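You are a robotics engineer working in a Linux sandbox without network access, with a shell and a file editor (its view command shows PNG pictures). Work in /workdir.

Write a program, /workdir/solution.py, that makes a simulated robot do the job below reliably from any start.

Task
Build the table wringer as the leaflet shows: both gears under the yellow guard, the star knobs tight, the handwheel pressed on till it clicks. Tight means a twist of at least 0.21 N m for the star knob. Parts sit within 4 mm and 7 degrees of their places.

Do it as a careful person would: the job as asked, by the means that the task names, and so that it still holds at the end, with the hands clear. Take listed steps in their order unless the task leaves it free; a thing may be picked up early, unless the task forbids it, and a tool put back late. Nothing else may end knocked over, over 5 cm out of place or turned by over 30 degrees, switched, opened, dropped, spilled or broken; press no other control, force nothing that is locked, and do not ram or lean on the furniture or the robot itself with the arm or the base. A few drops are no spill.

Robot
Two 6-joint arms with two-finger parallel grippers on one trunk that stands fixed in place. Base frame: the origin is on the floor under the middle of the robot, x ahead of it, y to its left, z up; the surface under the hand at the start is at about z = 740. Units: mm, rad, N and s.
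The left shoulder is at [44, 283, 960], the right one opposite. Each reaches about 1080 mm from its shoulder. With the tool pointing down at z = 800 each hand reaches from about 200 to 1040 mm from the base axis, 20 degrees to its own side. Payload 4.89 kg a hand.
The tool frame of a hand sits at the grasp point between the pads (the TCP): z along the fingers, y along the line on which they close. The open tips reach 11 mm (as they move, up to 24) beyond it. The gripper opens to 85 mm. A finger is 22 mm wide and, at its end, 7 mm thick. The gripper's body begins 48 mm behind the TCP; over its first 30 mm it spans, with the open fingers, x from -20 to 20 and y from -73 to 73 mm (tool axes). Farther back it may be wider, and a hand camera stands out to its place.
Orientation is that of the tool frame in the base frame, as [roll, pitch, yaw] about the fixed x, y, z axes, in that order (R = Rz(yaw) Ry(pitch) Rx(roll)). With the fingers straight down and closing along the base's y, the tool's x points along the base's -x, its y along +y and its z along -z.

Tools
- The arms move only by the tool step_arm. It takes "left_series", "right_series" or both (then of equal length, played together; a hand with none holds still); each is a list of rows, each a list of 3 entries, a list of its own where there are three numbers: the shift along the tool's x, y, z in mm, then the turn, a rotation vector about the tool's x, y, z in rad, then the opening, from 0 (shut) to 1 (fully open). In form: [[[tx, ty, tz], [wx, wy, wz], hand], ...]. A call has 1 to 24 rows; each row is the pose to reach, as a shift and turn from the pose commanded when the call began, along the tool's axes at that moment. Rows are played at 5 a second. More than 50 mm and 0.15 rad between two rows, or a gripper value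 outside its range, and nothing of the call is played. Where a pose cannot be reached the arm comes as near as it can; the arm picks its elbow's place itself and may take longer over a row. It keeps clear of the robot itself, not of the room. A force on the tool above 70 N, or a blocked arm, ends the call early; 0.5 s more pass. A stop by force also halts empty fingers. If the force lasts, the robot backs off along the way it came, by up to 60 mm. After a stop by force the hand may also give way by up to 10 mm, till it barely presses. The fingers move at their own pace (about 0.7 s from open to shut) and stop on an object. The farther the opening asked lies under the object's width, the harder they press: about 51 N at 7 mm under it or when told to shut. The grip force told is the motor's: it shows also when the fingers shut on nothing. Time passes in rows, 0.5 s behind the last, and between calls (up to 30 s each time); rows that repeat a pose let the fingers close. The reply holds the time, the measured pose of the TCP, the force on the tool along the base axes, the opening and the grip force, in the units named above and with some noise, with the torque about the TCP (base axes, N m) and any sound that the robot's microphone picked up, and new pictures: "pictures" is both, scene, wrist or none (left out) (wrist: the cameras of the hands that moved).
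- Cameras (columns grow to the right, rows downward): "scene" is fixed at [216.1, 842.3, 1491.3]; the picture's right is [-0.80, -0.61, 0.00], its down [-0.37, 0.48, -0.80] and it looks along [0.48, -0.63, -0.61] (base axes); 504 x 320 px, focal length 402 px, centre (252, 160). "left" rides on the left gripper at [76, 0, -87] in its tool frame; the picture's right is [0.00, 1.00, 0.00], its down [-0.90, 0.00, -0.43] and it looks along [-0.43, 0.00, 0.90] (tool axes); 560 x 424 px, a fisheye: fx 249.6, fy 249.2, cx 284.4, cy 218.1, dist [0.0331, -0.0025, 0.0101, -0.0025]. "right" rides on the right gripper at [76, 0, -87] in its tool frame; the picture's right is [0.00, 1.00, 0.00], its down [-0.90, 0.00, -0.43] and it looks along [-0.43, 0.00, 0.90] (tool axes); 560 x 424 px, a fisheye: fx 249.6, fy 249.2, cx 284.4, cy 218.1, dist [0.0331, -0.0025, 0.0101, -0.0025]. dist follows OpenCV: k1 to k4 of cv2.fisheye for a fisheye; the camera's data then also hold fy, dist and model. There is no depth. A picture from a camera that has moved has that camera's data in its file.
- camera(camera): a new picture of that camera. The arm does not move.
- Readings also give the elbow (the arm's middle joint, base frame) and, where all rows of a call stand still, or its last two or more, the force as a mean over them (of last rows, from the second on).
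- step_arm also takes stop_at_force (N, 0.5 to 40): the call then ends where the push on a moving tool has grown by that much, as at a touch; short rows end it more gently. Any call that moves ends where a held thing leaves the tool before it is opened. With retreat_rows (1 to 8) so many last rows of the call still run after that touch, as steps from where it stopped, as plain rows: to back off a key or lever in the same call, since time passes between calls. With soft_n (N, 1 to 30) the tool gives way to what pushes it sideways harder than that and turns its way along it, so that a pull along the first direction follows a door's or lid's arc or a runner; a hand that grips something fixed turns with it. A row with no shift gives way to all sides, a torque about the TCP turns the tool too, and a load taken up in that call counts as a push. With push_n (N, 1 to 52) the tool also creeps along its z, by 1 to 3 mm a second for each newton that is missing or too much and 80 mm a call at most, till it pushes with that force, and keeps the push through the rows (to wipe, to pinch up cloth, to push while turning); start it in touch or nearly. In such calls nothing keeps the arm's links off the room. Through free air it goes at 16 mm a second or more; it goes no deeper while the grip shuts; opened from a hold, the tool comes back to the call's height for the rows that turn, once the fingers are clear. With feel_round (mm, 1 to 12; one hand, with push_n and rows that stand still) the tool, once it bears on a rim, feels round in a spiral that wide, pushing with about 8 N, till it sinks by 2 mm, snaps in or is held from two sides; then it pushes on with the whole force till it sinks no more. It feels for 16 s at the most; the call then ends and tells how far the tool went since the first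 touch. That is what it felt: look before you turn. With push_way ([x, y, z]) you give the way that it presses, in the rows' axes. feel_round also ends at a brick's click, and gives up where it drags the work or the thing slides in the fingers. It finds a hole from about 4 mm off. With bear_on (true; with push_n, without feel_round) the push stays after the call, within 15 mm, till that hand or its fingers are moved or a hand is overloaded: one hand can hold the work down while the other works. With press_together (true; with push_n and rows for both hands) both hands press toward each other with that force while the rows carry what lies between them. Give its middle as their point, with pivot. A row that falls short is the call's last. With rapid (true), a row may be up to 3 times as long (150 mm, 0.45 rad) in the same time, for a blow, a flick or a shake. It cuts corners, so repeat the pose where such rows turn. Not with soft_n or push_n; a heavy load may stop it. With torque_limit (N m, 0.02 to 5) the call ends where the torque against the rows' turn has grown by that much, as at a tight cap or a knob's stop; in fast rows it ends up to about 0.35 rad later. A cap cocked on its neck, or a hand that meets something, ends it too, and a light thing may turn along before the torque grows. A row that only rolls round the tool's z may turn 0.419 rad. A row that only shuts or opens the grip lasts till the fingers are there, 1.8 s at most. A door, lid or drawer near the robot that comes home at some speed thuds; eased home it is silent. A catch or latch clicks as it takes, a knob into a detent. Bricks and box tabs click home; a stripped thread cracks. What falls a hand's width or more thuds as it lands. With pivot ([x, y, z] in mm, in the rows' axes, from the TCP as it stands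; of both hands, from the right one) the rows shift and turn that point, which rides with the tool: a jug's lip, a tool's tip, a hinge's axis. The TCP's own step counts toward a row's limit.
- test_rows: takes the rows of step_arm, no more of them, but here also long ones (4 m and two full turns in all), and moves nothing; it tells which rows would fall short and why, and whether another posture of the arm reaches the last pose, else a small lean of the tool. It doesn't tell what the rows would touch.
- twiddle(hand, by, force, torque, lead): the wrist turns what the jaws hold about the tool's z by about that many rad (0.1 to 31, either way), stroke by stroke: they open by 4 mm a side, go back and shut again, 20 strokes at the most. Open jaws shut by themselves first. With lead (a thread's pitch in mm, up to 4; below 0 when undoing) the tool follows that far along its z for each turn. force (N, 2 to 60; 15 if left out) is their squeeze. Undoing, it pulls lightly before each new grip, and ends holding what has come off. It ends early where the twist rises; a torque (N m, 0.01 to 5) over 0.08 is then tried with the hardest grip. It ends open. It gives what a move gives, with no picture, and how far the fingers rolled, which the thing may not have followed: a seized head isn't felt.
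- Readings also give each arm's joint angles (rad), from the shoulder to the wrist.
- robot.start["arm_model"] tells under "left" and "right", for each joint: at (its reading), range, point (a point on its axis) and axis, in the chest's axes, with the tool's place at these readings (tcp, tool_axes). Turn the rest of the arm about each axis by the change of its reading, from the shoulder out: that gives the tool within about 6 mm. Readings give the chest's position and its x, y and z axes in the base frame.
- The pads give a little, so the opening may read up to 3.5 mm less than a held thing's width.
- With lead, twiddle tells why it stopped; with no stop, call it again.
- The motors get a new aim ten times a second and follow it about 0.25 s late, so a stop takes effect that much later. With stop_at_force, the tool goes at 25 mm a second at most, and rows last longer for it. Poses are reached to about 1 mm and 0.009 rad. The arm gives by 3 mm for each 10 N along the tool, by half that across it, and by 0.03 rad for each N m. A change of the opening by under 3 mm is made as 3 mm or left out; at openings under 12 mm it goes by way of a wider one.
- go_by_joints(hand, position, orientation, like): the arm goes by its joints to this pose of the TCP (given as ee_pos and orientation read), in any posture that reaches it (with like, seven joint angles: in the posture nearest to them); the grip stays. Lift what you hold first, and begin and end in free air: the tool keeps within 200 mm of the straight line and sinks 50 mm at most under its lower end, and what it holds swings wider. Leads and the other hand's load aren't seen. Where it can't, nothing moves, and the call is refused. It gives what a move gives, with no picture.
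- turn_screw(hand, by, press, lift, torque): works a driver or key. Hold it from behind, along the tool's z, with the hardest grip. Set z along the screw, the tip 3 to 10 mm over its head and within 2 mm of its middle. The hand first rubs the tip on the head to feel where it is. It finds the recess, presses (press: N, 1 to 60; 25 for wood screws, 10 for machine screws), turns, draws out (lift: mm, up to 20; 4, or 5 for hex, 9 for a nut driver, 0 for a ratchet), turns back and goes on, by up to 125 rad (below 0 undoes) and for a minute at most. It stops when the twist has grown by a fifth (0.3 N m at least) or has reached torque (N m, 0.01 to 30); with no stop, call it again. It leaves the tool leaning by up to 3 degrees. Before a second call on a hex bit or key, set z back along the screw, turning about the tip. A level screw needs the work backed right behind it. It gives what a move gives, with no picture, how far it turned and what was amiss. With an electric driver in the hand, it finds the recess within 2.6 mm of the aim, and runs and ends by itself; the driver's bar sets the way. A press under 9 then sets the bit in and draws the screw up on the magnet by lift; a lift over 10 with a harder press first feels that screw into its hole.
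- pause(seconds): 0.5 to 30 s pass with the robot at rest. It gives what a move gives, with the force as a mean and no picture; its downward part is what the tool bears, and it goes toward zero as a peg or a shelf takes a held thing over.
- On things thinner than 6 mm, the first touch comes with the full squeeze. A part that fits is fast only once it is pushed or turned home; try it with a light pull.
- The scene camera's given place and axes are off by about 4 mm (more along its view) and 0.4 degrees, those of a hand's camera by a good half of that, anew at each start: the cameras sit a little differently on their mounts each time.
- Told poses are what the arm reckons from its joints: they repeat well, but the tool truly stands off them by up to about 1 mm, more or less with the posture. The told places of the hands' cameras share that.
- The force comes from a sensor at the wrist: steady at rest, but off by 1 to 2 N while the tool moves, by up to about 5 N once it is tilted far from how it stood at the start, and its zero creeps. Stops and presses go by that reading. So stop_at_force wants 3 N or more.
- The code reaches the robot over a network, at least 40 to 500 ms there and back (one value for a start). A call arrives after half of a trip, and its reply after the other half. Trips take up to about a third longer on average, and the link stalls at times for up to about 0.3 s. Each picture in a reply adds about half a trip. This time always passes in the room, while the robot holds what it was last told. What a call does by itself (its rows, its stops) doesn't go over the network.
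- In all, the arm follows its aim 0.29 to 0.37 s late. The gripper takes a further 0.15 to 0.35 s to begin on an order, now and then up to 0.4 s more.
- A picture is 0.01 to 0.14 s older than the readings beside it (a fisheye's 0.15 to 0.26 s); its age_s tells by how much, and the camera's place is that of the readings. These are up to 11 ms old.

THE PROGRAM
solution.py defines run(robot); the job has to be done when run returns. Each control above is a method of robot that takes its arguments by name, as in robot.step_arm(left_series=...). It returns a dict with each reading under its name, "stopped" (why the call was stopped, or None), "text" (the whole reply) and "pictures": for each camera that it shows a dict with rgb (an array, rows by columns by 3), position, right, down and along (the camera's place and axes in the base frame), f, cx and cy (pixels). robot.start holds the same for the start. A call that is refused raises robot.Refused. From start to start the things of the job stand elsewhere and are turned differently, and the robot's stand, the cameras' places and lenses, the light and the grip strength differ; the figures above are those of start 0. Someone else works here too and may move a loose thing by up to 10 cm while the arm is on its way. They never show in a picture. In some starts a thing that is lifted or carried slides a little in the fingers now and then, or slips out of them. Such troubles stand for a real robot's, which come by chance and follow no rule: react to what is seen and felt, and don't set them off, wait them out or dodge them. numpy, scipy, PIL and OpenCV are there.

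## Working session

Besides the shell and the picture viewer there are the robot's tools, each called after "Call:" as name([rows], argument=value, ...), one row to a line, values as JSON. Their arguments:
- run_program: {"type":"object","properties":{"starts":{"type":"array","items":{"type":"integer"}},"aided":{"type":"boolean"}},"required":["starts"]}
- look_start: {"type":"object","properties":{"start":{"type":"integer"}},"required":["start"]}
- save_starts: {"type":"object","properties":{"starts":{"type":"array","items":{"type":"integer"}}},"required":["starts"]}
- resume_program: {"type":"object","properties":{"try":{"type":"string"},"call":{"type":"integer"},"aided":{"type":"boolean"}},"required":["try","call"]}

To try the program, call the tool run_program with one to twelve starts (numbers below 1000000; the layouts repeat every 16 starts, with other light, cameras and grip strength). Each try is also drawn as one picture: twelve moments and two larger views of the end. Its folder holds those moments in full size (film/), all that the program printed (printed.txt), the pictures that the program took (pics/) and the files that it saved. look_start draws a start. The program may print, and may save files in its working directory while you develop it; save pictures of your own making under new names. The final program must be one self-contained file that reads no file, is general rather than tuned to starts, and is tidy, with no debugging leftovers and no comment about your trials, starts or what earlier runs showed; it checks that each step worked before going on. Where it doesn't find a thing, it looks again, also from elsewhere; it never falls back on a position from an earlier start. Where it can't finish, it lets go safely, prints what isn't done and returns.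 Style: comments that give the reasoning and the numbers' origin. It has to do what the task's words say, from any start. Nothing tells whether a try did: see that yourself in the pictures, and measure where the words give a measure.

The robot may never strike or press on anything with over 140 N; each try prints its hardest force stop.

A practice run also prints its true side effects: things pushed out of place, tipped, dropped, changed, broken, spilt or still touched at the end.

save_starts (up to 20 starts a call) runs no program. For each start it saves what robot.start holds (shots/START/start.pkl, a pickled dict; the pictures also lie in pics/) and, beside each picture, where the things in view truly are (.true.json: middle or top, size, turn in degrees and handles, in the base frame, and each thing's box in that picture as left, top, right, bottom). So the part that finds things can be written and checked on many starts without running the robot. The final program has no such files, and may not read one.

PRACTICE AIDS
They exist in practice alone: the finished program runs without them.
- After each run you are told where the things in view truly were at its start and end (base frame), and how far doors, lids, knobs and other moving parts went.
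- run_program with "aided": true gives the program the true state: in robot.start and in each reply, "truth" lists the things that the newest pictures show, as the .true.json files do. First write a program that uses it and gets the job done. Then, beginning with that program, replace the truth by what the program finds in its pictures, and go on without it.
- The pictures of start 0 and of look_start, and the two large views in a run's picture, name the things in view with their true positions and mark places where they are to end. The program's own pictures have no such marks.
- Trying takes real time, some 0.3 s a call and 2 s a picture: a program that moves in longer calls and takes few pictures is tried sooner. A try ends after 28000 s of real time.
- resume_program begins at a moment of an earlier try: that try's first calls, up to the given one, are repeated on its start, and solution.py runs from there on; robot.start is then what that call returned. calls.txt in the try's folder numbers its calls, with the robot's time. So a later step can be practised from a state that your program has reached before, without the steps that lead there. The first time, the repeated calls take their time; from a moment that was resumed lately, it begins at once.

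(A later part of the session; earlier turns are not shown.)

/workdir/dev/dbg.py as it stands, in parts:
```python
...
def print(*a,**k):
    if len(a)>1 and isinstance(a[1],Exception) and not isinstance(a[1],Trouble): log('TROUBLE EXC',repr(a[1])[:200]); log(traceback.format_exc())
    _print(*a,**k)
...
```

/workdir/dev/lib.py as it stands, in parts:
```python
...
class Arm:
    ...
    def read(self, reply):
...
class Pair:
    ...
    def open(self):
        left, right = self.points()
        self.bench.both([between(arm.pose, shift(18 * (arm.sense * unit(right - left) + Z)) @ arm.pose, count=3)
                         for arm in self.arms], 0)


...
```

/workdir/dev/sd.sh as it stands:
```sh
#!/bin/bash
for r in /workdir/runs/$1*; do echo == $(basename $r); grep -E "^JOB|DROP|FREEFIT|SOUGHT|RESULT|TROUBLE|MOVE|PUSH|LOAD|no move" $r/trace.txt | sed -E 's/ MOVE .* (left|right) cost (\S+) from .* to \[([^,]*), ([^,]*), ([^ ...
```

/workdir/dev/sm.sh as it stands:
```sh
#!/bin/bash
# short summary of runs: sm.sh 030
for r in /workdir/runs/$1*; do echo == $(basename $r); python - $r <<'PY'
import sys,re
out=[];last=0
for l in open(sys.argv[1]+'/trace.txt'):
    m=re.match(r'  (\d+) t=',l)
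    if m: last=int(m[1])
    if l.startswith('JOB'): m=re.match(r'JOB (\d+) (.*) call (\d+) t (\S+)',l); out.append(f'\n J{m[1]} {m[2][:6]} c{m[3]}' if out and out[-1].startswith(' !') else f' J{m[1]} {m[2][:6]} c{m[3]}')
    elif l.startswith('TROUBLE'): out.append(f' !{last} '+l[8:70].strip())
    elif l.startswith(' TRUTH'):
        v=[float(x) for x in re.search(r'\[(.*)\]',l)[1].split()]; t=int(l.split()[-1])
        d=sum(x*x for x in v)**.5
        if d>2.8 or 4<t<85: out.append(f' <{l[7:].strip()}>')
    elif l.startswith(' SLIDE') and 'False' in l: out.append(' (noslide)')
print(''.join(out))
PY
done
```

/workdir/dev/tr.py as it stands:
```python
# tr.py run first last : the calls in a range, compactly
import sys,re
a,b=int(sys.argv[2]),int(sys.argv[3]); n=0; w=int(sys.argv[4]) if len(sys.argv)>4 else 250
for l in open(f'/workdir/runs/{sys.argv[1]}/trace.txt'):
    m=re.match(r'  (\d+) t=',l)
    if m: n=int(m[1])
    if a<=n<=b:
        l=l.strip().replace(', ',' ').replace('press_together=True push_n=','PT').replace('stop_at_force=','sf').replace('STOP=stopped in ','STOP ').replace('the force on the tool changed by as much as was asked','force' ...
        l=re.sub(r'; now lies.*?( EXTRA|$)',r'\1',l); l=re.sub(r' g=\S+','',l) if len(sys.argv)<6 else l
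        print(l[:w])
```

Call:
run_program(starts=[80,81,82,83,84,85,86,87,88,89,90,91], aided=true)

```text
start 80: the program ran to its end; ended at 1129 s after 473 calls; force stops 0; side effects: none; picture: runs/041_start80/film.png
truly, at the start (base frame, mm): wringer frame middle [876.0, 39.0, 827.0], turned -100.0 degrees; drip pan middle [845.0, 375.0, 748.0], turned 0.0 degrees; bronze bearing block middle [936.0, 238.0, 750.0], turned -153.0 degrees; black pressure block middle [608.0, -162.0, 754.0], turned -177.0 degrees; red spring middle [883.0, 270.0, 750.0], turned 54.0 degrees; bronze bearing block middle [650.0, 353.0, 750.0], turned -89.0 degrees; black pressure block middle [654.0, -281.0, 754.0], turned -84.0 degrees; red spring middle [682.0, 399.0, 750.0], turned 148.0 degrees; cream roller middle [701.0, 6.0, 766.0], turned 1.0 degrees; blue roller middle [637.0, 19.0, 766.0], turned 1.0 degrees; feed board middle [885.0, -272.0, 756.0], turned 13.0 degrees; feed board middle [906.0, -360.0, 756.0], turned 13.0 degrees; yellow gear guard middle [1034.0, 342.0, 784.0], turned -46.0 degrees; top bar middle [814.0, 554.0, 746.0], turned 109.0 degrees; star knob middle [648.0, 205.0, 749.0], turned -12.0 degrees; star knob middle [814.0, 261.0, 749.0], turned 115.0 degrees
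truly, at the end (base frame, mm): wringer frame middle [831.0, 40.0, 827.0], turned -91.0 degrees; drip pan middle [831.0, 25.0, 762.0], turned 89.0 degrees; black pressure block middle [834.0, 140.0, 863.0], turned -91.0 degrees; black pressure block middle [829.0, -90.0, 863.0], turned -91.0 degrees; red spring middle [830.0, -89.0, 879.0], turned 131.0 degrees; cream roller middle [831.0, 24.0, 804.0], turned -1.0 degrees; blue roller middle [831.0, 37.0, 840.0], turned -1.0 degrees; feed board middle [894.0, 23.0, 818.0], turned 89.0 degrees; feed board middle [767.0, 26.0, 818.0], turned 89.0 degrees; yellow gear guard middle [834.0, 166.0, 822.0], turned -91.0 degrees; top bar middle [831.0, 25.0, 896.0], turned -91.0 degrees; star knob middle [855.0, 140.0, 911.0], turned 25.0 degrees; star knob middle [807.0, -89.0, 911.0], turned 127.0 degrees; red handwheel middle [828.0, -136.0, 804.0], turned -1.0 degrees
jobs done 19 of 19

start 81: the program ran to its end; ended at 1279 s after 581 calls; force stops 0; side effects: none; picture: runs/041_start81/film.png
truly, at the start (base frame, mm): wringer frame middle [947.0, 87.0, 827.0], turned -84.0 degrees; drip pan middle [911.0, 349.0, 748.0], turned -2.0 degrees; bronze bearing block middle [858.0, 614.0, 750.0], turned 127.0 degrees; black pressure block middle [738.0, -425.0, 754.0], turned -90.0 degrees; red spring middle [884.0, 274.0, 750.0], turned 158.0 degrees; bronze bearing block middle [682.0, 223.0, 750.0], turned -94.0 degrees; black pressure block middle [870.0, -148.0, 754.0], turned -165.0 degrees; red spring middle [801.0, 285.0, 750.0], turned -180.0 degrees; cream roller middle [796.0, 14.0, 766.0], turned 5.0 degrees; blue roller middle [731.0, 23.0, 766.0], turned 5.0 degrees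; feed board middle [1024.0, -293.0, 756.0], turned -35.0 degrees; feed board middle [972.0, -367.0, 756.0], turned -35.0 degrees; yellow gear guard middle [782.0, 209.0, 784.0], turned 115.0 degrees; top bar middle [956.0, 475.0, 746.0], turned 6.0 degrees; star knob middle [737.0, 307.0, 749.0], turned 77.0 degrees; star knob middle [778.0, 480.0, 749.0], turned -175.0 degrees
truly, at the end (base frame, mm): wringer frame middle [913.0, 90.0, 827.0], turned -84.0 degrees; drip pan middle [914.0, 76.0, 762.0], turned 96.0 degrees; bronze bearing block middle [902.0, 190.0, 786.0], turned 96.0 degrees; black pressure block middle [902.0, 190.0, 863.0], turned -84.0 degrees; red spring middle [928.0, -38.0, 879.0], turned -175.0 degrees; black pressure block middle [928.0, -38.0, 863.0], turned 96.0 degrees; red spring middle [902.0, 191.0, 879.0], turned -173.0 degrees; cream roller middle [914.0, 74.0, 804.0], turned 6.0 degrees; blue roller middle [914.0, 87.0, 840.0], turned -174.0 degrees; feed board middle [852.0, 68.0, 818.0], turned 96.0 degrees; feed board middle [977.0, 82.0, 818.0], turned 96.0 degrees; yellow gear guard middle [898.0, 215.0, 822.0], turned -84.0 degrees; top bar middle [914.0, 76.0, 896.0], turned -84.0 degrees; star knob middle [923.0, 192.0, 911.0], turned 90.0 degrees; star knob middle [906.0, -41.0, 911.0], turned -147.0 degrees; red handwheel middle [932.0, -85.0, 804.0], turned 6.0 degrees
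Trouble: the bronze block does not go in
Trouble: the blue roller slipped out of the hand
jobs done 19 of 19

start 82: the program ran to its end; ended at 1908 s after 862 calls; force stops 0; side effects: tw knob2 on the floor; picture: runs/041_start82/film.png
truly, at the start (base frame, mm): wringer frame middle [860.0, -75.0, 827.0], turned 85.0 degrees; drip pan middle [969.0, 273.0, 748.0], turned 159.0 degrees; bronze bearing block middle [775.0, 238.0, 750.0], turned 34.0 degrees; black pressure block middle [810.0, -477.0, 754.0], turned -162.0 degrees; red spring middle [648.0, 188.0, 750.0], turned -172.0 degrees; bronze bearing block middle [1042.0, 161.0, 750.0], turned -121.0 degrees; black pressure block middle [749.0, -344.0, 754.0], turned -146.0 degrees; red spring middle [725.0, 234.0, 750.0], turned -38.0 degrees; cream roller middle [717.0, -6.0, 766.0], turned 5.0 degrees; blue roller middle [652.0, 1.0, 766.0], turned 5.0 degrees; feed board middle [896.0, -314.0, 756.0], turned -3.0 degrees; feed board middle [892.0, -404.0, 756.0], turned -3.0 degrees; yellow gear guard middle [712.0, 309.0, 784.0], turned 24.0 degrees; top bar middle [935.0, 474.0, 746.0], turned 0.0 degrees; star knob middle [800.0, 310.0, 749.0], turned 77.0 degrees; star knob middle [655.0, 384.0, 749.0], turned -43.0 degrees
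truly, at the end (base frame, mm): wringer frame middle [844.0, 37.0, 827.0], turned 87.0 degrees; drip pan middle [845.0, 52.0, 762.0], turned 87.0 degrees; bronze bearing block middle [852.0, 167.0, 786.0], turned 87.0 degrees; black pressure block middle [851.0, 167.0, 863.0], turned 87.0 degrees; red spring middle [851.0, 167.0, 879.0], turned -87.0 degrees; cream roller middle [844.0, 54.0, 804.0], turned -3.0 degrees; blue roller middle [845.0, 40.0, 840.0], turned -3.0 degrees; feed board middle [896.0, -314.0, 756.0], turned -3.0 degrees; feed board middle [892.0, -404.0, 756.0], turned -3.0 degrees; yellow gear guard middle [838.0, -89.0, 822.0], turned 87.0 degrees; top bar middle [846.0, 53.0, 896.0], turned -93.0 degrees; star knob middle [817.0, -61.0, 911.0], turned 83.0 degrees; red handwheel middle [683.0, -230.0, 793.0], turned 176.0 degrees; wheel stand middle [682.0, -217.0, 752.0], turned -94.0 degrees
Trouble: the fingers missed the black block
Trouble: the star knob slipped out of the hand
Trouble: the star knob was not found again
Trouble: the star knob is not where it was
Trouble: the star knob was not found again
Trouble: the star knob is not where it was
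Trouble: the star knob was not found again
Trouble: the star knob is not where it was
Trouble: the star knob was not found again
Trouble: the star knob is not where it was
Trouble: the star knob was not found again
Trouble: the star knob is not where it was
Trouble: the star knob was not found again
Trouble: the star knob is not where it was
Not done: star knob call 861
jobs done 14 of 19

start 83: the program ran to its end; ended at 1188 s after 552 calls; force stops 0; side effects: none; picture: runs/041_start83/film.png
truly, at the start (base frame, mm): wringer frame middle [923.0, 6.0, 827.0], turned -107.0 degrees; drip pan middle [1007.0, 275.0, 748.0], turned 177.0 degrees; bronze bearing block middle [654.0, 156.0, 750.0], turned 164.0 degrees; black pressure block middle [958.0, -235.0, 754.0], turned -141.0 degrees; red spring middle [709.0, 498.0, 750.0], turned 7.0 degrees; bronze bearing block middle [653.0, 348.0, 750.0], turned -42.0 degrees; black pressure block middle [635.0, -379.0, 754.0], turned 153.0 degrees; red spring middle [716.0, 262.0, 750.0], turned -119.0 degrees; cream roller middle [726.0, -39.0, 766.0], turned -1.0 degrees; blue roller middle [662.0, -24.0, 766.0], turned -1.0 degrees; feed board middle [773.0, -364.0, 756.0], turned 27.0 degrees; feed board middle [814.0, -445.0, 756.0], turned 27.0 degrees; yellow gear guard middle [860.0, 215.0, 784.0], turned -137.0 degrees; top bar middle [908.0, 399.0, 746.0], turned 2.0 degrees; star knob middle [725.0, 435.0, 749.0], turned -20.0 degrees; star knob middle [855.0, 543.0, 749.0], turned 5.0 degrees
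truly, at the end (base frame, mm): wringer frame middle [851.0, -9.0, 827.0], turned -91.0 degrees; drip pan middle [851.0, -23.0, 762.0], turned 89.0 degrees; black pressure block middle [849.0, -139.0, 864.0], turned -91.0 degrees; red spring middle [848.0, -141.0, 879.0], turned -7.0 degrees; bronze bearing block middle [853.0, 91.0, 786.0], turned -91.0 degrees; black pressure block middle [853.0, 92.0, 863.0], turned 89.0 degrees; cream roller middle [850.0, -25.0, 804.0], turned -1.0 degrees; blue roller middle [852.0, -13.0, 840.0], turned 179.0 degrees; feed board middle [788.0, -23.0, 818.0], turned 89.0 degrees; feed board middle [914.0, -25.0, 818.0], turned 89.0 degrees; yellow gear guard middle [854.0, 117.0, 822.0], turned -91.0 degrees; top bar middle [851.0, -23.0, 896.0], turned -91.0 degrees; star knob middle [828.0, -138.0, 911.0], turned -1.0 degrees; star knob middle [875.0, 91.0, 911.0], turned -7.0 degrees; red handwheel middle [848.0, -185.0, 804.0], turned -1.0 degrees; board rest middle [793.0, -405.0, 746.0], turned -63.0 degrees
Trouble: the top bar slipped out of the hand
Trouble: the top bar slipped out of the hand
jobs done 19 of 19

start 84: the program ran to its end; ended at 972 s after 473 calls; force stops 0; side effects: none; picture: runs/041_start84/film.png
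truly, at the start (base frame, mm): wringer frame middle [895.0, 31.0, 827.0], turned -99.0 degrees; drip pan middle [961.0, 342.0, 748.0], turned 177.0 degrees; bronze bearing block middle [735.0, 399.0, 750.0], turned 171.0 degrees; black pressure block middle [630.0, -407.0, 754.0], turned -43.0 degrees; red spring middle [733.0, 256.0, 750.0], turned 53.0 degrees; bronze bearing block middle [814.0, 340.0, 750.0], turned -141.0 degrees; black pressure block middle [701.0, -410.0, 754.0], turned 72.0 degrees; red spring middle [649.0, 347.0, 750.0], turned -118.0 degrees; cream roller middle [729.0, 39.0, 766.0], turned 10.0 degrees; blue roller middle [663.0, 42.0, 766.0], turned 10.0 degrees; feed board middle [896.0, -251.0, 756.0], turned 20.0 degrees; feed board middle [927.0, -335.0, 756.0], turned 20.0 degrees; yellow gear guard middle [809.0, 265.0, 784.0], turned 151.0 degrees; top bar middle [781.0, 526.0, 746.0], turned 26.0 degrees; star knob middle [669.0, 260.0, 749.0], turned -27.0 degrees; star knob middle [1014.0, 415.0, 749.0], turned -14.0 degrees
truly, at the end (base frame, mm): wringer frame middle [870.0, 65.0, 827.0], turned -91.0 degrees; drip pan middle [870.0, 51.0, 762.0], turned 89.0 degrees; black pressure block middle [867.0, -65.0, 863.0], turned -91.0 degrees; bronze bearing block middle [873.0, 165.0, 786.0], turned -92.0 degrees; black pressure block middle [873.0, 165.0, 863.0], turned 89.0 degrees; red spring middle [868.0, -65.0, 878.0], turned 179.0 degrees; cream roller middle [869.0, 49.0, 804.0], turned -1.0 degrees; blue roller middle [870.0, 63.0, 840.0], turned -1.0 degrees; feed board middle [932.0, 48.0, 818.0], turned 89.0 degrees; feed board middle [807.0, 52.0, 818.0], turned -91.0 degrees; yellow gear guard middle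 [872.0, 192.0, 822.0], turned -92.0 degrees; top bar middle [869.0, 50.0, 896.0], turned -91.0 degrees; star knob middle [894.0, 165.0, 911.0], turned -11.0 degrees; star knob middle [845.0, -64.0, 911.0], turned -16.0 degrees; red handwheel middle [866.0, -111.0, 804.0], turned -1.0 degrees
jobs done 19 of 19

start 85: the program ran to its end; ended at 1211 s after 527 calls; force stops 0; side effects: none; picture: runs/041_start85/film.png
truly, at the start (base frame, mm): wringer frame middle [989.0, -66.0, 827.0], turned -99.0 degrees; drip pan middle [969.0, 232.0, 748.0], turned 18.0 degrees; bronze bearing block middle [850.0, -30.0, 750.0], turned 38.0 degrees; black pressure block middle [846.0, -152.0, 754.0], turned 94.0 degrees; bronze bearing block middle [725.0, 402.0, 750.0], turned 169.0 degrees; black pressure block middle [733.0, -419.0, 754.0], turned 34.0 degrees; red spring middle [957.0, 124.0, 750.0], turned -35.0 degrees; cream roller middle [765.0, -4.0, 766.0], turned -11.0 degrees; blue roller middle [704.0, 21.0, 766.0], turned -11.0 degrees; feed board middle [957.0, -347.0, 756.0], turned -9.0 degrees; feed board middle [943.0, -436.0, 756.0], turned -9.0 degrees; yellow gear guard middle [804.0, 453.0, 784.0], turned 109.0 degrees; top bar middle [915.0, 360.0, 746.0], turned -4.0 degrees; star knob middle [693.0, 214.0, 749.0], turned 23.0 degrees; star knob middle [668.0, 408.0, 749.0], turned -34.0 degrees; red handwheel middle [738.0, -305.0, 793.0], turned -173.0 degrees
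truly, at the end (base frame, mm): wringer frame middle [899.0, 115.0, 827.0], turned -92.0 degrees; drip pan middle [899.0, 100.0, 762.0], turned 88.0 degrees; black pressure block middle [903.0, 215.0, 863.0], turned 88.0 degrees; red spring middle [893.0, -15.0, 878.0], turned -4.0 degrees; black pressure block middle [895.0, -15.0, 863.0], turned -92.0 degrees; red spring middle [904.0, 215.0, 878.0], turned -2.0 degrees; cream roller middle [900.0, 98.0, 804.0], turned -2.0 degrees; blue roller middle [899.0, 112.0, 840.0], turned -2.0 degrees; feed board middle [961.0, 98.0, 818.0], turned 88.0 degrees; feed board middle [836.0, 102.0, 818.0], turned 88.0 degrees; yellow gear guard middle [903.0, 240.0, 822.0], turned -92.0 degrees; top bar middle [899.0, 99.0, 896.0], turned -92.0 degrees; star knob middle [924.0, 214.0, 911.0], turned 59.0 degrees; star knob middle [874.0, -15.0, 911.0], turned -42.0 degrees; red handwheel middle [895.0, -61.0, 804.0], turned -2.0 degrees; wheel stand middle [734.0, -293.0, 752.0], turned -83.0 degrees
jobs done 19 of 19

start 86: the program ran to its end; ended at 944 s after 472 calls; force stops 0; side effects: none; picture: runs/041_start86/film.png
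truly, at the start (base frame, mm): wringer frame middle [928.0, 6.0, 827.0], turned -77.0 degrees; drip pan middle [817.0, 352.0, 748.0], turned -6.0 degrees; bronze bearing block middle [774.0, 523.0, 750.0], turned 114.0 degrees; black pressure block middle [651.0, -454.0, 754.0], turned -123.0 degrees; red spring middle [655.0, 257.0, 750.0], turned 24.0 degrees; bronze bearing block middle [703.0, 251.0, 750.0], turned -155.0 degrees; black pressure block middle [728.0, -377.0, 754.0], turned 114.0 degrees; red spring middle [1022.0, 196.0, 750.0], turned -163.0 degrees; cream roller middle [731.0, 26.0, 766.0], turned 11.0 degrees; blue roller middle [666.0, 27.0, 766.0], turned 11.0 degrees; feed board middle [922.0, -310.0, 756.0], turned -9.0 degrees; feed board middle [908.0, -399.0, 756.0], turned -9.0 degrees; yellow gear guard middle [943.0, 267.0, 784.0], turned -28.0 degrees; top bar middle [749.0, 441.0, 746.0], turned 2.0 degrees; star knob middle [871.0, 589.0, 749.0], turned 140.0 degrees; star knob middle [684.0, 522.0, 749.0], turned 58.0 degrees
truly, at the end (base frame, mm): wringer frame middle [861.0, 91.0, 827.0], turned -90.0 degrees; drip pan middle [862.0, 76.0, 762.0], turned 90.0 degrees; black pressure block middle [862.0, 191.0, 863.0], turned -90.0 degrees; red spring middle [863.0, 190.0, 879.0], turned 23.0 degrees; black pressure block middle [860.0, -40.0, 863.0], turned 90.0 degrees; red spring middle [859.0, -40.0, 879.0], turned -136.0 degrees; cream roller middle [861.0, 74.0, 804.0], turned 0.0 degrees; blue roller middle [862.0, 88.0, 840.0], turned 0.0 degrees; feed board middle [924.0, 75.0, 818.0], turned 90.0 degrees; feed board middle [798.0, 76.0, 818.0], turned 90.0 degrees; yellow gear guard middle [861.0, 217.0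, 822.0], turned -90.0 degrees; top bar middle [861.0, 76.0, 896.0], turned -90.0 degrees; star knob middle [839.0, -39.0, 911.0], turned 131.0 degrees; star knob middle [883.0, 191.0, 911.0], turned 42.0 degrees; red handwheel middle [860.0, -85.0, 804.0], turned 0.0 degrees; wheel stand middle [698.0, -222.0, 752.0], turned -76.0 degrees
jobs done 19 of 19

start 87: the program ran to its end; ended at 1188 s after 483 calls; force stops 0; side effects: none; picture: runs/041_start87/film.png
truly, at the start (base frame, mm): wringer frame middle [867.0, -55.0, 827.0], turned 87.0 degrees; drip pan middle [876.0, 312.0, 748.0], turned 5.0 degrees; bronze bearing block middle [636.0, 258.0, 750.0], turned -104.0 degrees; black pressure block middle [744.0, -562.0, 754.0], turned 48.0 degrees; red spring middle [673.0, 176.0, 750.0], turned 24.0 degrees; bronze bearing block middle [923.0, 514.0, 750.0], turned 169.0 degrees; black pressure block middle [619.0, -312.0, 754.0], turned 172.0 degrees; red spring middle [649.0, 433.0, 750.0], turned -147.0 degrees; cream roller middle [734.0, -8.0, 766.0], turned -2.0 degrees; blue roller middle [670.0, 8.0, 766.0], turned -2.0 degrees; feed board middle [905.0, -348.0, 756.0], turned -3.0 degrees; feed board middle [901.0, -438.0, 756.0], turned -3.0 degrees; yellow gear guard middle [989.0, 229.0, 784.0], turned -128.0 degrees; top bar middle [851.0, 409.0, 746.0], turned -2.0 degrees; star knob middle [759.0, 543.0, 749.0], turned -58.0 degrees; star knob middle [809.0, 237.0, 749.0], turned -84.0 degrees
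truly, at the end (base frame, mm): wringer frame middle [858.0, 12.0, 827.0], turned 89.0 degrees; drip pan middle [858.0, 27.0, 762.0], turned 89.0 degrees; black pressure block middle [856.0, -88.0, 863.0], turned 89.0 degrees; red spring middle [857.0, -88.0, 878.0], turned -20.0 degrees; bronze bearing block middle [860.0, 142.0, 786.0], turned 89.0 degrees; black pressure block middle [861.0, 142.0, 863.0], turned -91.0 degrees; cream roller middle [859.0, 28.0, 804.0], turned -1.0 degrees; blue roller middle [857.0, 15.0, 840.0], turned -1.0 degrees; feed board middle [921.0, 25.0, 818.0], turned 89.0 degrees; feed board middle [795.0, 29.0, 818.0], turned 89.0 degrees; yellow gear guard middle [855.0, -114.0, 822.0], turned 89.0 degrees; top bar middle [859.0, 27.0, 896.0], turned -91.0 degrees; star knob middle [882.0, 141.0, 911.0], turned -52.0 degrees; star knob middle [834.0, -88.0, 911.0], turned -59.0 degrees; red handwheel middle [862.0, 188.0, 804.0], turned -1.0 degrees; wheel stand middle [706.0, -222.0, 752.0], turned -101.0 degrees
jobs done 19 of 19

start 88: the program ran to its end; ended at 1260 s after 541 calls; force stops 0; side effects: none; picture: runs/041_start88/film.png
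truly, at the start (base frame, mm): wringer frame middle [960.0, -125.0, 827.0], turned -85.0 degrees; drip pan middle [968.0, 266.0, 748.0], turned 7.0 degrees; bronze bearing block middle [747.0, 459.0, 750.0], turned -167.0 degrees; black pressure block middle [743.0, -379.0, 754.0], turned 82.0 degrees; red spring middle [887.0, 485.0, 750.0], turned 50.0 degrees; bronze bearing block middle [806.0, 223.0, 750.0], turned 28.0 degrees; black pressure block middle [771.0, -551.0, 754.0], turned 99.0 degrees; red spring middle [707.0, 192.0, 750.0], turned 12.0 degrees; cream roller middle [787.0, 4.0, 766.0], turned 2.0 degrees; blue roller middle [722.0, 15.0, 766.0], turned 2.0 degrees; feed board middle [911.0, -351.0, 756.0], turned 3.0 degrees; feed board middle [916.0, -441.0, 756.0], turned 3.0 degrees; yellow gear guard middle [811.0, 286.0, 784.0], turned -106.0 degrees; top bar middle [894.0, 372.0, 746.0], turned -3.0 degrees; star knob middle [882.0, 180.0, 749.0], turned -120.0 degrees; star knob middle [698.0, 284.0, 749.0], turned 59.0 degrees
truly, at the end (base frame, mm): wringer frame middle [904.0, 43.0, 827.0], turned -87.0 degrees; drip pan middle [905.0, 28.0, 762.0], turned -87.0 degrees; black pressure block middle [900.0, 143.0, 864.0], turned 93.0 degrees; red spring middle [900.0, 145.0, 880.0], turned 38.0 degrees; black pressure block middle [910.0, -87.0, 863.0], turned 93.0 degrees; red spring middle [910.0, -86.0, 879.0], turned -34.0 degrees; cream roller middle [906.0, 26.0, 804.0], turned 3.0 degrees; blue roller middle [904.0, 40.0, 840.0], turned 3.0 degrees; feed board middle [842.0, 25.0, 818.0], turned 93.0 degrees; feed board middle [967.0, 31.0, 818.0], turned 93.0 degrees; yellow gear guard middle [898.0, 168.0, 822.0],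 turned -87.0 degrees; top bar middle [905.0, 28.0, 896.0], turned -87.0 degrees; star knob middle [921.0, 144.0, 911.0], turned -88.0 degrees; star knob middle [889.0, -88.0, 911.0], turned 80.0 degrees; red handwheel middle [913.0, -133.0, 804.0], turned 3.0 degrees; wheel stand middle [752.0, -255.0, 752.0], turned -93.0 degrees
Trouble: the black block is not where it was
Trouble: the top bar slipped out of the hand
jobs done 19 of 19

start 89: the program ran to its end; ended at 1016 s after 508 calls; force stops 0; side effects: none; picture: runs/041_start89/film.png
truly, at the start (base frame, mm): wringer frame middle [855.0, -107.0, 827.0], turned -94.0 degrees; drip pan middle [896.0, 275.0, 748.0], turned 174.0 degrees; bronze bearing block middle [891.0, 490.0, 750.0], turned 100.0 degrees; black pressure block middle [694.0, -293.0, 754.0], turned 77.0 degrees; red spring middle [768.0, 292.0, 750.0], turned -49.0 degrees; bronze bearing block middle [867.0, 100.0, 750.0], turned 18.0 degrees; black pressure block middle [801.0, -624.0, 754.0], turned -155.0 degrees; red spring middle [701.0, 375.0, 750.0], turned -154.0 degrees; cream roller middle [708.0, -64.0, 766.0], turned -6.0 degrees; blue roller middle [646.0, -43.0, 766.0], turned -6.0 degrees; feed board middle [971.0, -397.0, 756.0], turned 10.0 degrees; feed board middle [986.0, -486.0, 756.0], turned 10.0 degrees; yellow gear guard middle [776.0, 160.0, 784.0], turned -91.0 degrees; top bar middle [859.0, 377.0, 746.0], turned 0.0 degrees; star knob middle [755.0, 220.0, 749.0], turned 46.0 degrees; star knob middle [680.0, 147.0, 749.0], turned -154.0 degrees
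truly, at the end (base frame, mm): wringer frame middle [840.0, -33.0, 827.0], turned -92.0 degrees; drip pan middle [841.0, -48.0, 762.0], turned -92.0 degrees; bronze bearing block middle [844.0, 68.0, 786.0], turned 88.0 degrees; black pressure block middle [844.0, 67.0, 863.0], turned 88.0 degrees; black pressure block middle [836.0, -162.0, 863.0], turned -92.0 degrees; red spring middle [836.0, -162.0, 879.0], turned 178.0 degrees; cream roller middle [839.0, -50.0, 804.0], turned -2.0 degrees; blue roller middle [840.0, -37.0, 840.0], turned -2.0 degrees; feed board middle [902.0, -50.0, 818.0], turned 88.0 degrees; feed board middle [776.0, -45.0, 818.0], turned 88.0 degrees; yellow gear guard middle [845.0, 93.0, 822.0], turned -91.0 degrees; top bar middle [840.0, -48.0, 896.0], turned -92.0 degrees; star knob middle [814.0, -162.0, 911.0], turned 59.0 degrees; star knob middle [865.0, 66.0, 911.0], turned -130.0 degrees; red handwheel middle [834.0, -209.0, 804.0], turned -2.0 degrees; wheel stand middle [771.0, -359.0, 752.0], turned -82.0 degrees
jobs done 19 of 19

start 90: the program ran to its end; ended at 1010 s after 479 calls; force stops 0; side effects: none; picture: runs/041_start90/film.png
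truly, at the start (base frame, mm): wringer frame middle [879.0, -77.0, 827.0], turned -78.0 degrees; drip pan middle [825.0, 356.0, 748.0], turned 2.0 degrees; bronze bearing block middle [853.0, 211.0, 750.0], turned -15.0 degrees; black pressure block middle [740.0, -488.0, 754.0], turned -152.0 degrees; red spring middle [644.0, 401.0, 750.0], turned -52.0 degrees; bronze bearing block middle [753.0, 509.0, 750.0], turned -18.0 degrees; black pressure block middle [660.0, -362.0, 754.0], turned 77.0 degrees; red spring middle [737.0, 239.0, 750.0], turned -10.0 degrees; cream roller middle [706.0, -14.0, 766.0], turned 6.0 degrees; blue roller middle [641.0, -7.0, 766.0], turned 6.0 degrees; feed board middle [880.0, -318.0, 756.0], turned 18.0 degrees; feed board middle [907.0, -404.0, 756.0], turned 18.0 degrees; yellow gear guard middle [939.0, 195.0, 784.0], turned -155.0 degrees; top bar middle [930.0, 504.0, 746.0], turned -156.0 degrees; star knob middle [712.0, 447.0, 749.0], turned 143.0 degrees; star knob middle [647.0, 292.0, 749.0], turned -94.0 degrees
truly, at the end (base frame, mm): wringer frame middle [827.0, 16.0, 827.0], turned -91.0 degrees; drip pan middle [826.0, 2.0, 762.0], turned 89.0 degrees; black pressure block middle [828.0, 116.0, 863.0], turned -90.0 degrees; red spring middle [825.0, -114.0, 878.0], turned -71.0 degrees; black pressure block middle [825.0, -114.0, 863.0], turned 89.0 degrees; red spring middle [828.0, 117.0, 878.0], turned -8.0 degrees; cream roller middle [827.0, 0.0, 804.0], turned -1.0 degrees; blue roller middle [826.0, 13.0, 840.0], turned -1.0 degrees; feed board middle [890.0, 1.0, 818.0], turned 89.0 degrees; feed board middle [763.0, 2.0, 818.0], turned 89.0 degrees; yellow gear guard middle [828.0, 143.0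, 822.0], turned -91.0 degrees; top bar middle [827.0, 1.0, 896.0], turned 89.0 degrees; star knob middle [804.0, -113.0, 911.0], turned 129.0 degrees; star knob middle [849.0, 116.0, 911.0], turned -68.0 degrees; red handwheel middle [825.0, -160.0, 804.0], turned -1.0 degrees; wheel stand middle [700.0, -285.0, 752.0], turned -87.0 degrees
jobs done 19 of 19

start 91: the program ran to its end; ended at 1131 s after 480 calls; force stops 0; side effects: none; picture: runs/041_start91/film.png
truly, at the start (base frame, mm): wringer frame middle [907.0, 83.0, 827.0], turned -104.0 degrees; drip pan middle [714.0, 391.0, 748.0], turned -14.0 degrees; bronze bearing block middle [942.0, 340.0, 750.0], turned 108.0 degrees; black pressure block middle [615.0, -291.0, 754.0], turned -131.0 degrees; red spring middle [970.0, 275.0, 750.0], turned -127.0 degrees; bronze bearing block middle [652.0, 628.0, 750.0], turned 95.0 degrees; black pressure block middle [708.0, -434.0, 754.0], turned -69.0 degrees; red spring middle [804.0, 656.0, 750.0], turned 48.0 degrees; cream roller middle [746.0, 97.0, 766.0], turned -1.0 degrees; blue roller middle [682.0, 112.0, 766.0], turned -1.0 degrees; feed board middle [934.0, -234.0, 756.0], turned 23.0 degrees; feed board middle [969.0, -317.0, 756.0], turned 23.0 degrees; yellow gear guard middle [986.0, 476.0, 784.0], turned -106.0 degrees; top bar middle [812.0, 515.0, 746.0], turned -7.0 degrees; star knob middle [621.0, 532.0, 749.0], turned -137.0 degrees; star knob middle [681.0, 303.0, 749.0], turned 121.0 degrees
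truly, at the end (base frame, mm): wringer frame middle [877.0, 89.0, 827.0], turned -94.0 degrees; drip pan middle [876.0, 75.0, 762.0], turned 86.0 degrees; bronze bearing block middle [884.0, 189.0, 786.0], turned 86.0 degrees; black pressure block middle [883.0, 189.0, 863.0], turned -94.0 degrees; red spring middle [868.0, -40.0, 879.0], turned -152.0 degrees; black pressure block middle [868.0, -40.0, 863.0], turned -94.0 degrees; cream roller middle [876.0, 73.0, 804.0], turned -4.0 degrees; blue roller middle [876.0, 86.0, 840.0], turned 176.0 degrees; feed board middle [939.0, 70.0, 818.0], turned 86.0 degrees; feed board middle [812.0, 78.0, 818.0], turned 86.0 degrees; yellow gear guard middle [885.0, 216.0, 822.0], turned -94.0 degrees; top bar middle [875.0, 75.0, 896.0], turned -94.0 degrees; star knob middle [905.0, 187.0, 911.0], turned -145.0 degrees; star knob middle [846.0, -39.0, 911.0], turned 132.0 degrees; red handwheel middle [865.0, -86.0, 804.0], turned -4.0 degrees
jobs done 19 of 19
```

```bash
cd /workdir/dev; ./sm.sh 041 | cut -c1-420 | sed -E 's/ J[0-9]+ [a-z ]{5,6} c[0-9]+//g' | grep -v '^$'; ./sd.sh 041_start82 | tail -n +14 | head -50; cat /tmp/mc_a.out
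```

```text
== 041_start80
 <black pressure block [ 0.14 -0.02  1.82] tilt 5> <red spring [-1.07  0.65  1.23] tilt 5>
== 041_start81
 (noslide) (noslide) (noslide) !116 the bronze block does not go in
 !197 the blue roller slipped out of the hand
== 041_start82
 !155 the fingers missed the black block
 !276 the star knob slipped out of the hand !359 the star knob was not found again
 !418 the star knob is not where it was !512 the star knob was not found again !515 the star knob is not where it was !587 the star knob was not found again !589 the star knob is not where it was !687 the star knob was not found again !690 the star knob is not where it was !770 the star knob was not found again !772 the star knob is not where it was !857 the star knob was not found again !860 the star
== 041_start83
 <blue roller [ 2.33  1.92 -0.82] tilt 90> <black pressure block [ 0.58 -0.25  1.81] tilt 5> <red spring [ 1.34 -0.19  1.15] tilt 5> !252 the top bar slipped out of the hand !279 the top bar slipped out of the hand
== 041_start84
== 041_start85
== 041_start86
== 041_start87
== 041_start88
 !184 the black block is not where it was <black pressure block [ 0.44 -0.06  1.63] tilt 5> <red spring [-1.12  0.48  1.32] tilt 5> !289 the top bar slipped out of the hand
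== 041_start89
 (noslide) (noslide)
== 041_start90
== 041_start91
 <red spring [-1.72  3.27  0.11] tilt 3>
JOB 7 black block call 147 t 319.5 cpu 57
 mv right 1.2 ->843.0,-63.2,854.1 20 20
TROUBLE the fingers missed the black block
 FREEFIT 24 guesses [167, 169, 173] 0.75 at [ 720. -445. 754.] up [-0. 0. 1.] 4s
 SOUGHT mid [ 719.9 -444.7 754.2] up [-0. 0. 1.] tilt 0 | err [-0.1 0.3 0.2] tilt 0
 mv right 1.2 ->842.4,-62.6,854.1 20 20
JOB 8 black block call 189 t 407.1 cpu 69
 mv right 2.4 ->851.4,167.5,852.0 40 40
JOB 9 spring call 205 t 440.8 cpu 72
 mv right 1.7 ->842.9,-62.4,868.9 0 0
JOB 10 spring call 219 t 463.1 cpu 74
 mv left 1.6 ->851.1,167.9,869.2 10 10
JOB 11 guard call 234 t 488.7 cpu 76
 mv right 1.6 ->842.5,-88.8,777.7 30 30
JOB 12 top bar call 251 t 525.9 cpu 79
 mv left 0.8 ->846.4,53.0,889.9 10 10
JOB 13 star knob call 267 t 553.5 cpu 80
 mv left 2.3 ->820.7,-62.0,901.9 20 20
TROUBLE the star knob slipped out of the hand
 FREEFIT 2 guesses [309, 311, 313] 0.00 at [672. 374. 749.] up [ 0. -0. -1.] 3s
 FREEFIT 14 guesses [332, 335, 338] 0.22 at [754. -74. 755.] up [-0.87 -0.5 0. ] 5s
 FREEFIT 13 guesses [340, 343, 346] 0.06 at [754. -71. 752.] up [-0.57 -0.33 0.76] 6s
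 FREEFIT 32 guesses [348, 350] 0.05 at [1006. -713. 757.] up [-1. 0. -0.] 2s
 FREEFIT 19 guesses [354, 356] 0.08 at [1025. -696. 756.] up [-0.71 0.71 0. ] 1s
 FREEFIT 32 guesses [358, 360] 0.31 at [1106. -712. 756.] up [-0.71 -0.71 0. ] 2s
TROUBLE the star knob was not found again
 mv left 2.3 ->821.1,-61.7,901.9 20 20
JOB 14 star knob call 417 t 922.0 cpu 127
 mv left 1.8 ->872.2,165.8,901.9 0 0
TROUBLE the star knob is not where it was
 FREEFIT 14 guesses [439, 441, 444] 0.02 at [ 609. -253. 752.] up [ 0. -0.65 0.76] 5s
 FREEFIT 1 guesses [446, 448, 450, 452] 0.00 at [672. 374. 749.] up [-0. -0. -1.] 3s
 FREEFIT 14 guesses [485, 488, 491, 493] 0.09 at [755. -74. 756.] up [ 0.97 -0.26 -0. ] 6s
 FREEFIT 25 guesses [496, 498] 0.00 at [1021. 203. 753.] up [-0.33 -0.57 0.76] 4s
 FREEFIT 12 guesses [501, 503, 506] 0.17 at [1043. -714. 753.] up [-0.17 0.63 0.76] 2s
 FREEFIT 32 guesses [508, 510, 513] 0.19 at [ 912. -705. 757.] up [ 0.5 -0.87 -0. ] 2s
TROUBLE the star knob was not found again
 mv left 1.8 ->872.9,165.1,901.9 0 0
TROUBLE the star knob is not where it was
 FREEFIT 1 guesses [539, 541, 543, 545] 0.00 at [672. 374. 753.] up [-0.65 -0. 0.76] 3s
 FREEFIT 15 guesses [572, 574] 0.00 at [1132. 276. 749.] up [0. 0. 1.] 4s
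TROUBLE the star knob was not found again
 mv left 1.9 ->873.7,164.7,901.9 10 10
TROUBLE the star knob is not where it was
 FREEFIT 1 guesses [622, 624, 626, 628] 0.00 at [672. 374. 749.] up [-0. -0. 1.] 3s
 FREEFIT 21 guesses [676, 678, 681] 0.07 at [ 570. -218. 757.] up [-0.5 -0.87 0. ] 6s
 FREEFIT 14 guesses [684, 686, 688] 0.00 at [ 996. -577. 753.] up [ 0.17 -0.63 0.76] 2s
TROUBLE the star knob was not found again
 mv left 1.9 ->873.1,165.1,901.9 10 10
TROUBLE the star knob is not where it was
1012 L11 J7 black block at [920. 132.] fr [-57.  54.  28.] up [ 0.  0. -1.] near 0 frame FAIL   22s
1015 L9 J7 black block at [946. -11.] fr [-35. 107.  13.] up [-0.8  0.   0.5] near 8 frame FAIL  PP 47s
1019 L5 J3 bronze block at [872. -11.] fr [ 89. -37.  32.] up [ 0. -1.  0.] near 0 frame FAIL  P 41s
1022 L13 J2 bronze block at [867.  98.] fr [-95.  49.  24.] up [ 0.  0. -1.] near 0 frame FAIL   23s
1025 L11 J13 star knob at [971.  86.] fr [-10. 105.  17.] up [-1.  0.  0.] near 11 frame FAIL   14s
1030 L5 J3 bronze block at [1025.    3.] fr [ 75. 117.  10.] up [0. 0. 1.] near 21 frame FAIL   3s
1034 L9 J14 star knob at [889. -50.] fr [ 4. 50. 23.] up [ 0.  0. -1.] near 0 frame FAIL   24s
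1038 L7 J7 black block at [924. -27.] fr [56. 65. 32.] up [ 0. -1.  0.] near 0 frame FAIL   19s
1043 L10 J3 bronze block at [821. -70.] fr [73. -7. 26.] up [-1.  0.  0.] near 0 frame FAIL  PPPPM 120s
1051 L1 J13 star knob at [1046.  147.] fr [-57. 146.  13.] up [-0.7  0.   0.8] near 49 frame FAIL  PP 20s
1053 L4 J13 star knob at [910.  93.] fr [-40.  53.  31.] up [-1.  0.  0.] near 0 frame FAIL   18s
1055 L7 J13 star knob at [815. -65.] fr [ 94. -44.  23.] up [ 0.  0. -1.] near 0 frame FAIL   23s
1058 L15 J2 bronze block at [882.  88.] fr [-92.  32.  32.] up [ 0. -1.  0.] near 0 frame FAIL   23s
67
```

```bash
cd /workdir/dev; python tr.py 041_start82 268 280 200; for r in /workdir/runs/0{35,36,37,38,41}*; do grep -B2 "slipped out" $r/trace.txt | grep -E "^  [0-9]" | sed "s/^/$(basename $r | cut -c10-) /" | cut -c1-140; done; cat st.py | head -30
```

```text
268 t=558.0 travel<grasp l13 p=[626.0 381.0 831.3] f=[1.0 0.1 -0.1] o=42.4
FIT grasp star knob [269] 0.75 d=[-0.5 1.0 -0.1 -0.0 0.0 -0.7]
270 t=559.5 grasp<grasp l3 p=[640.1 381.8 793.0] f=[0.9 0.3 0.3] o=42.4
271 t=561.2 grasp<grasp l2 sf10 p=[647.8 383.1 770.4] f=[0.7 0.5 0.2] o=42.4
272 t=563.2 grip<grasp l1 p=[647.8 383.2 770.4] f=[0.6 0.5 0.4] o=30.8
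273 t=564.5 take<fetch l3 p=[647.6 383.6 810.3] f=[0.8 0.3 -1.0] o=30.8
274 t=566.2 take<fetch seconds=1
275 t=568.4 travel<bring_over l20 p=[665.4 373.4 951.7] f=[0.4 0.3 -0.1] o=22.4 STOP row 5 (left hand): the held thing left the tool; is now the measured one EXTRA={'heard': 'thud'}
276 t=570.0 travel<bring_over seconds=1  EXTRA={'heard': 'thud thud thud'}
TROUBLE the star knob slipped out of the hand
277 t=571.5 grip<let_go l1 p=[665.6 373.3 951.7] f=[0.7 0.2 -0.1] o=35.2
278 t=573.0 let_go<free_hands l4 p=[643.6 371.9 1012.7] f=[0.5 0.5 -0.2] o=35.2
279 t=574.7 travel<park l5 p=[519.9 500.3 1040.1] f=[0.9 0.0 0.0] o=35.2
280 t=577.9 travel<views_from l8 p=[829.7 480.0 1028.6] f=[0.9 0.4 -0.2] o=85.2
62   79 t=185.0 take<fetch l3 p=[805.9, 168.9, 808.7] f=[0.4, -0.4, -0.6] o=13.7 g=0.1 STOP=stopped in row 3 (left hand): the held thing lef
62   80 t=186.8 take<fetch seconds=1 
63   63 t=149.8 take<shuffle l2 p=[985.7, 19.0, 806.5] f=[1.5, 1.3, -0.2] o=27.3 g=0.0 STOP=stopped in row 2 (left hand): the held thing lef
63   64 t=151.5 take<shuffle seconds=1 
81   196 t=469.2 travel<bring_over l10 p=[802.1, 21.7, 881.2] f=[-0.4, 0.2, -0.3] o=27.6 g=0.0 STOP=stopped in row 4 (left hand): the held t
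81   197 t=470.8 travel<bring_over seconds=1 
82   275 t=568.4 travel<bring_over l20 p=[665.4, 373.4, 951.7] f=[0.4, 0.3, -0.1] o=22.4 g=0.1 STOP=stopped in row 5 (left hand): the held t
82   276 t=570.0 travel<bring_over seconds=1  EXTRA={'heard': 'thud, thud, thud'}
83   251 t=523.7 take<fetch l2 p=[900.4, 397.6, 805.1] f=[1.5, -0.5, 0.6] o=47.7 g=0.0 STOP=stopped in row 2 (left hand): the held thing lef
83   252 t=525.4 take<fetch seconds=1 
83   278 t=592.1 take<fetch l2 p=[901.4, 399.1, 805.5] f=[0.9, -0.6, 0.4] o=49.3 g=0.0 STOP=stopped in row 2 (left hand): the held thing lef
83   279 t=593.8 take<fetch seconds=1 
88   288 t=656.0 take<fetch l2 p=[885.2, 372.3, 807.2] f=[-0.4, 0.6, -0.9] o=57.0 g=0.5
88   289 t=657.8 take<fetch seconds=1 
import glob,re,sys,os
for r in sorted(glob.glob('/workdir/runs/'+sys.argv[2]+'_*')):
    if not os.path.exists(r+'/trace.txt'): continue
    L=open(r+'/trace.txt').read().splitlines(); on=False; out=[]
    for l in L:
        if l.startswith('JOB'): on=bool(re.search(sys.argv[1],l))
        if not on: continue
        m=re.search(r'MOVE.*(left|right).*leans (\d+ \d+)',l)
        if m: out.append(f'| {m[1][0]} {m[2]}')
        m=re.search(r'(slide_in|push|thread_roller)<.*(stop_at_force|feel_round).* p=\[(.*?)\] f=\[(.*?)\]',l)
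        if m:
            p=[float(x) for x in m[3].split(',')]; f=[float(x) for x in m[4].split(',')]
            out.append(f"{'F' if m[1]=='push' else 's'}{p[2]:.0f}")
        elif 'thread_roller<' in l: out.append('t')
        if 'SLIDE' in l and 'False' in l: out.append('NO')
        if l.startswith(' TRUTH') and 'roller' not in l:
            v=[float(x) for x in re.search(r'\[(.*)\]',l)[1].split()]; out.append(f"<{sum(x*x for x in v)**.5:.1f},{l.split()[-1]}>")
    if out: print(r[-11:],*out)grep: /workdir/runs/036_start61/trace.txt: No such file or directory
```

View /workdir/runs/041_start82/film.png

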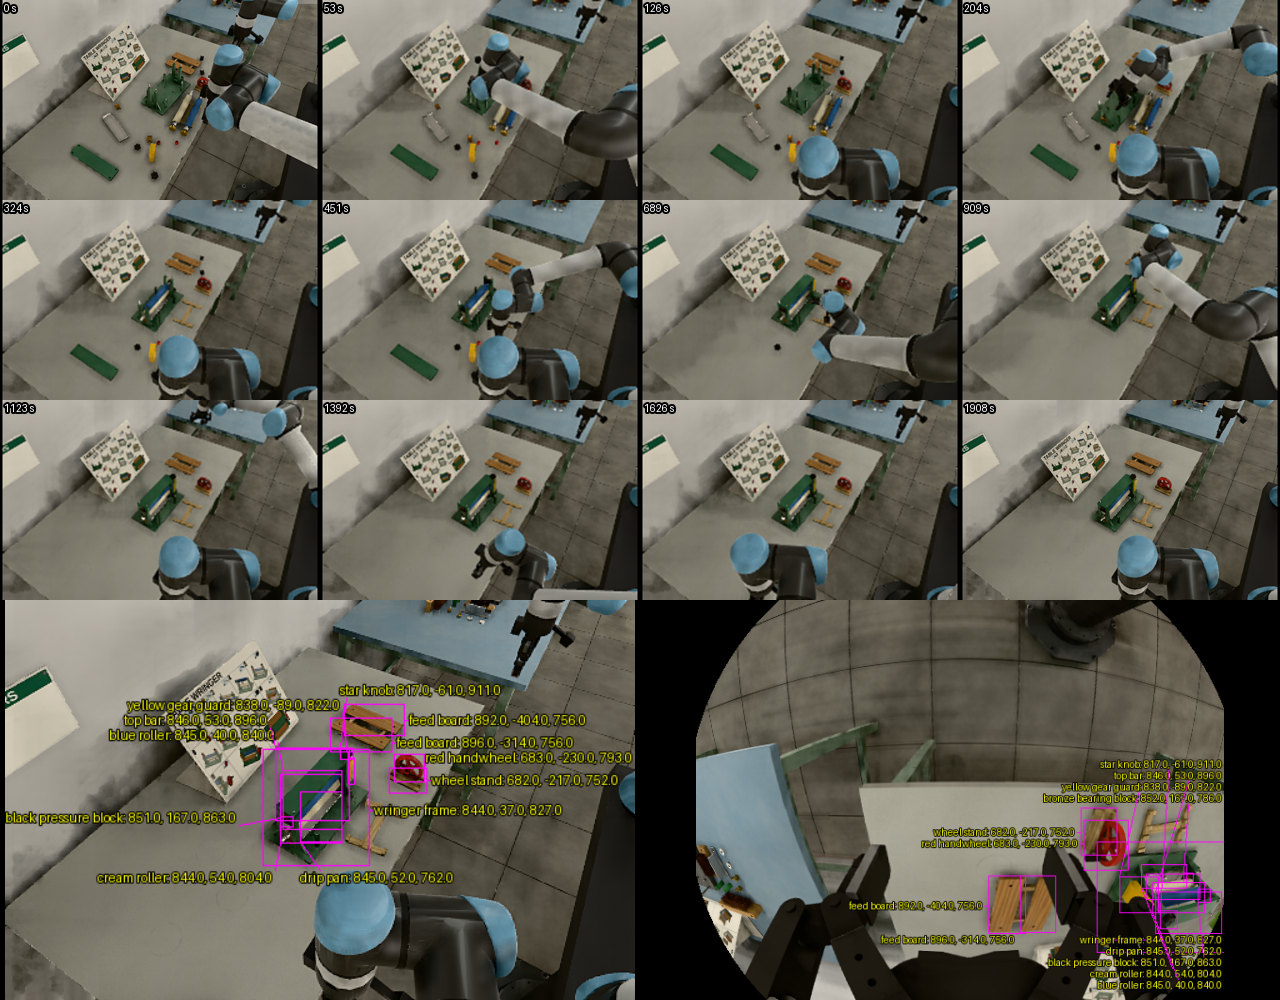

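```bash
cd /workdir/dev; cat > t.py <<'EOF'
import glob,re,os
for r in sorted(glob.glob('/workdir/runs/0[34]*')):
    if not os.path.exists(r+'/trace.txt'): continue
    L=open(r+'/trace.txt').read().splitlines(); part=''
    for i,l in enumerate(L):
        m=re.match(r' MOVE (.*) (left|right)',l)
        if m: part=m[1]
        if 'seconds=1' in l:
            m=re.match(r'  (\d+) t=\S+ (\S+) (\S+).* p=\[(.*?)\].* o=(\S+) g=(\S+)( STOP=.{15,22})?',L[i-1])
            nxt=next((x for x in L[i+1:] if x.startswith(('TROUBLE',' LOAD',' SLIDE',' DROP','JOB'))),'')
            print(r[-11:],part,m.groups() if m else L[i-1][:60],'->',nxt[:70], 'NOW' if L[i+1].startswith('TROUBLE') else '')
EOF
python t.py | cut -c1-220; grep -h "LOAD moved" /workdir/runs/041*/trace.txt
```

```text
031_start42 bronze block ('51', 'take<take', 'l2', '753.5, 512.8, 809.0', '15.6', '0.0', ' STOP=stopped in row 2 (left') -> TROUBLE the bronze block slipped out of the hand NOW
031_start43 star knob ('276', 'travel<drop', 'l9', '847.8, 430.7, 884.5', '23.2', '0.1', ' STOP=stopped in row 9 (left') -> TROUBLE the star knob slipped out of the hand NOW
031_start43 bronze block ('534', 'travel<drop', 'l7', '779.6, 464.0, 849.6', '15.5', '0.0', ' STOP=stopped in row 7 (left') -> TROUBLE the bronze block slipped out of the hand NOW
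031_start43 black block ('706', 'travel<set_down', 'r13', '799.8, -137.5, 840.9', '27.2', '0.1', ' STOP=stopped in row 12 (rig') -> TROUBLE the black block slipped out of the hand NOW
031_start43 spring ('822', 'set_down<recover', 'l3', '825.1, -126.8, 816.3', '9.7', '0.0', ' STOP=stopped in row 3 (left') -> TROUBLE the spring slipped out of the hand NOW
032_start34 spring ('211', 'travel<bring_over', 'r15', '705.7, 132.1, 853.9', '8.1', '0.0', ' STOP=stopped in row 4 (righ') -> TROUBLE the spring slipped out of the hand NOW
035_start62 bronze block ('79', 'take<fetch', 'l3', '805.9, 168.9, 808.7', '13.7', '0.1', ' STOP=stopped in row 3 (left') -> TROUBLE the bronze block slipped out of the hand NOW
035_start63 bronze block ('63', 'take<shuffle', 'l2', '985.7, 19.0, 806.5', '27.3', '0.0', ' STOP=stopped in row 2 (left') -> TROUBLE the bronze block slipped out of the hand NOW
039_start64 bronze block ('120', 'travel<travel', 'l16', '882.3, 105.5, 953.0', '16.3', '0.0', ' STOP=stopped in row 10 (lef') -> TROUBLE the bronze block slipped out of the hand NOW
040_start65 black block ('494', 'travel<travel', 'l17', '822.7, -75.6, 932.9', '16.3', '0.2', ' STOP=stopped in row 7 (left') -> TROUBLE the black block slipped out of the hand NOW
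040_start69 spring ('102', 'travel<travel', 'l5', '817.1, 235.5, 810.2', '8.4', '0.0', ' STOP=stopped in row 5 (left') -> TROUBLE the spring slipped out of the hand NOW
040_start69 bronze block ('250', 'take<fetch', 'l2', '753.7, 283.8, 821.5', '13.6', '0.1', ' STOP=stopped in row 2 (left') -> TROUBLE the bronze block slipped out of the hand NOW
040_start69 bronze block ('306', 'lower<set_down', 'l2', '688.4, 304.4, 779.8', '26.7', '0.0', ' STOP=stopped in row 2 (left') -> TROUBLE the bronze block slipped out of the hand NOW
040_start69 black block ('804', 'travel<travel', 'r13', '870.4, -155.5, 875.8', '16.4', '0.1', ' STOP=stopped in row 5 (righ') -> TROUBLE the black block slipped out of the hand NOW
040_start70 star knob ('510', 'take<fetch', 'l3', '682.5, 521.4, 808.1', '20.3', '0.0', ' STOP=stopped in row 3 (left') -> TROUBLE the star knob slipped out of the hand NOW
041_start81 blue roller ('196', 'travel<bring_over', 'l10', '802.1, 21.7, 881.2', '27.6', '0.0', ' STOP=stopped in row 4 (left') -> TROUBLE the blue roller slipped out of the hand NOW
041_start82 star knob ('273', 'take<fetch', 'l3', '647.6, 383.6, 810.3', '30.8', '2.6', None) -> TROUBLE the star knob slipped out of the hand 
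041_start82 star knob ('275', 'travel<bring_over', 'l20', '665.4, 373.4, 951.7', '22.4', '0.1', ' STOP=stopped in row 5 (left') -> TROUBLE the star knob slipped out of the hand NOW
041_start83 top bar ('251', 'take<fetch', 'l2', '900.4, 397.6, 805.1', '47.7', '0.0', ' STOP=stopped in row 2 (left') -> TROUBLE the top bar slipped out of the hand NOW
041_start83 top bar ('278', 'take<fetch', 'l2', '901.4, 399.1, 805.5', '49.3', '0.0', ' STOP=stopped in row 2 (left') -> TROUBLE the top bar slipped out of the hand NOW
041_start88 top bar ('288', 'take<fetch', 'l2', '885.2, 372.3, 807.2', '57.0', '0.5', None) -> TROUBLE the top bar slipped out of the hand NOW
 LOAD moved [-0.3, 0.5, -3.0, 0.1, 0.9, -0.1]
 LOAD moved [0.6, -0.2, 3.2, -0.5, -2.0, -0.0]
```

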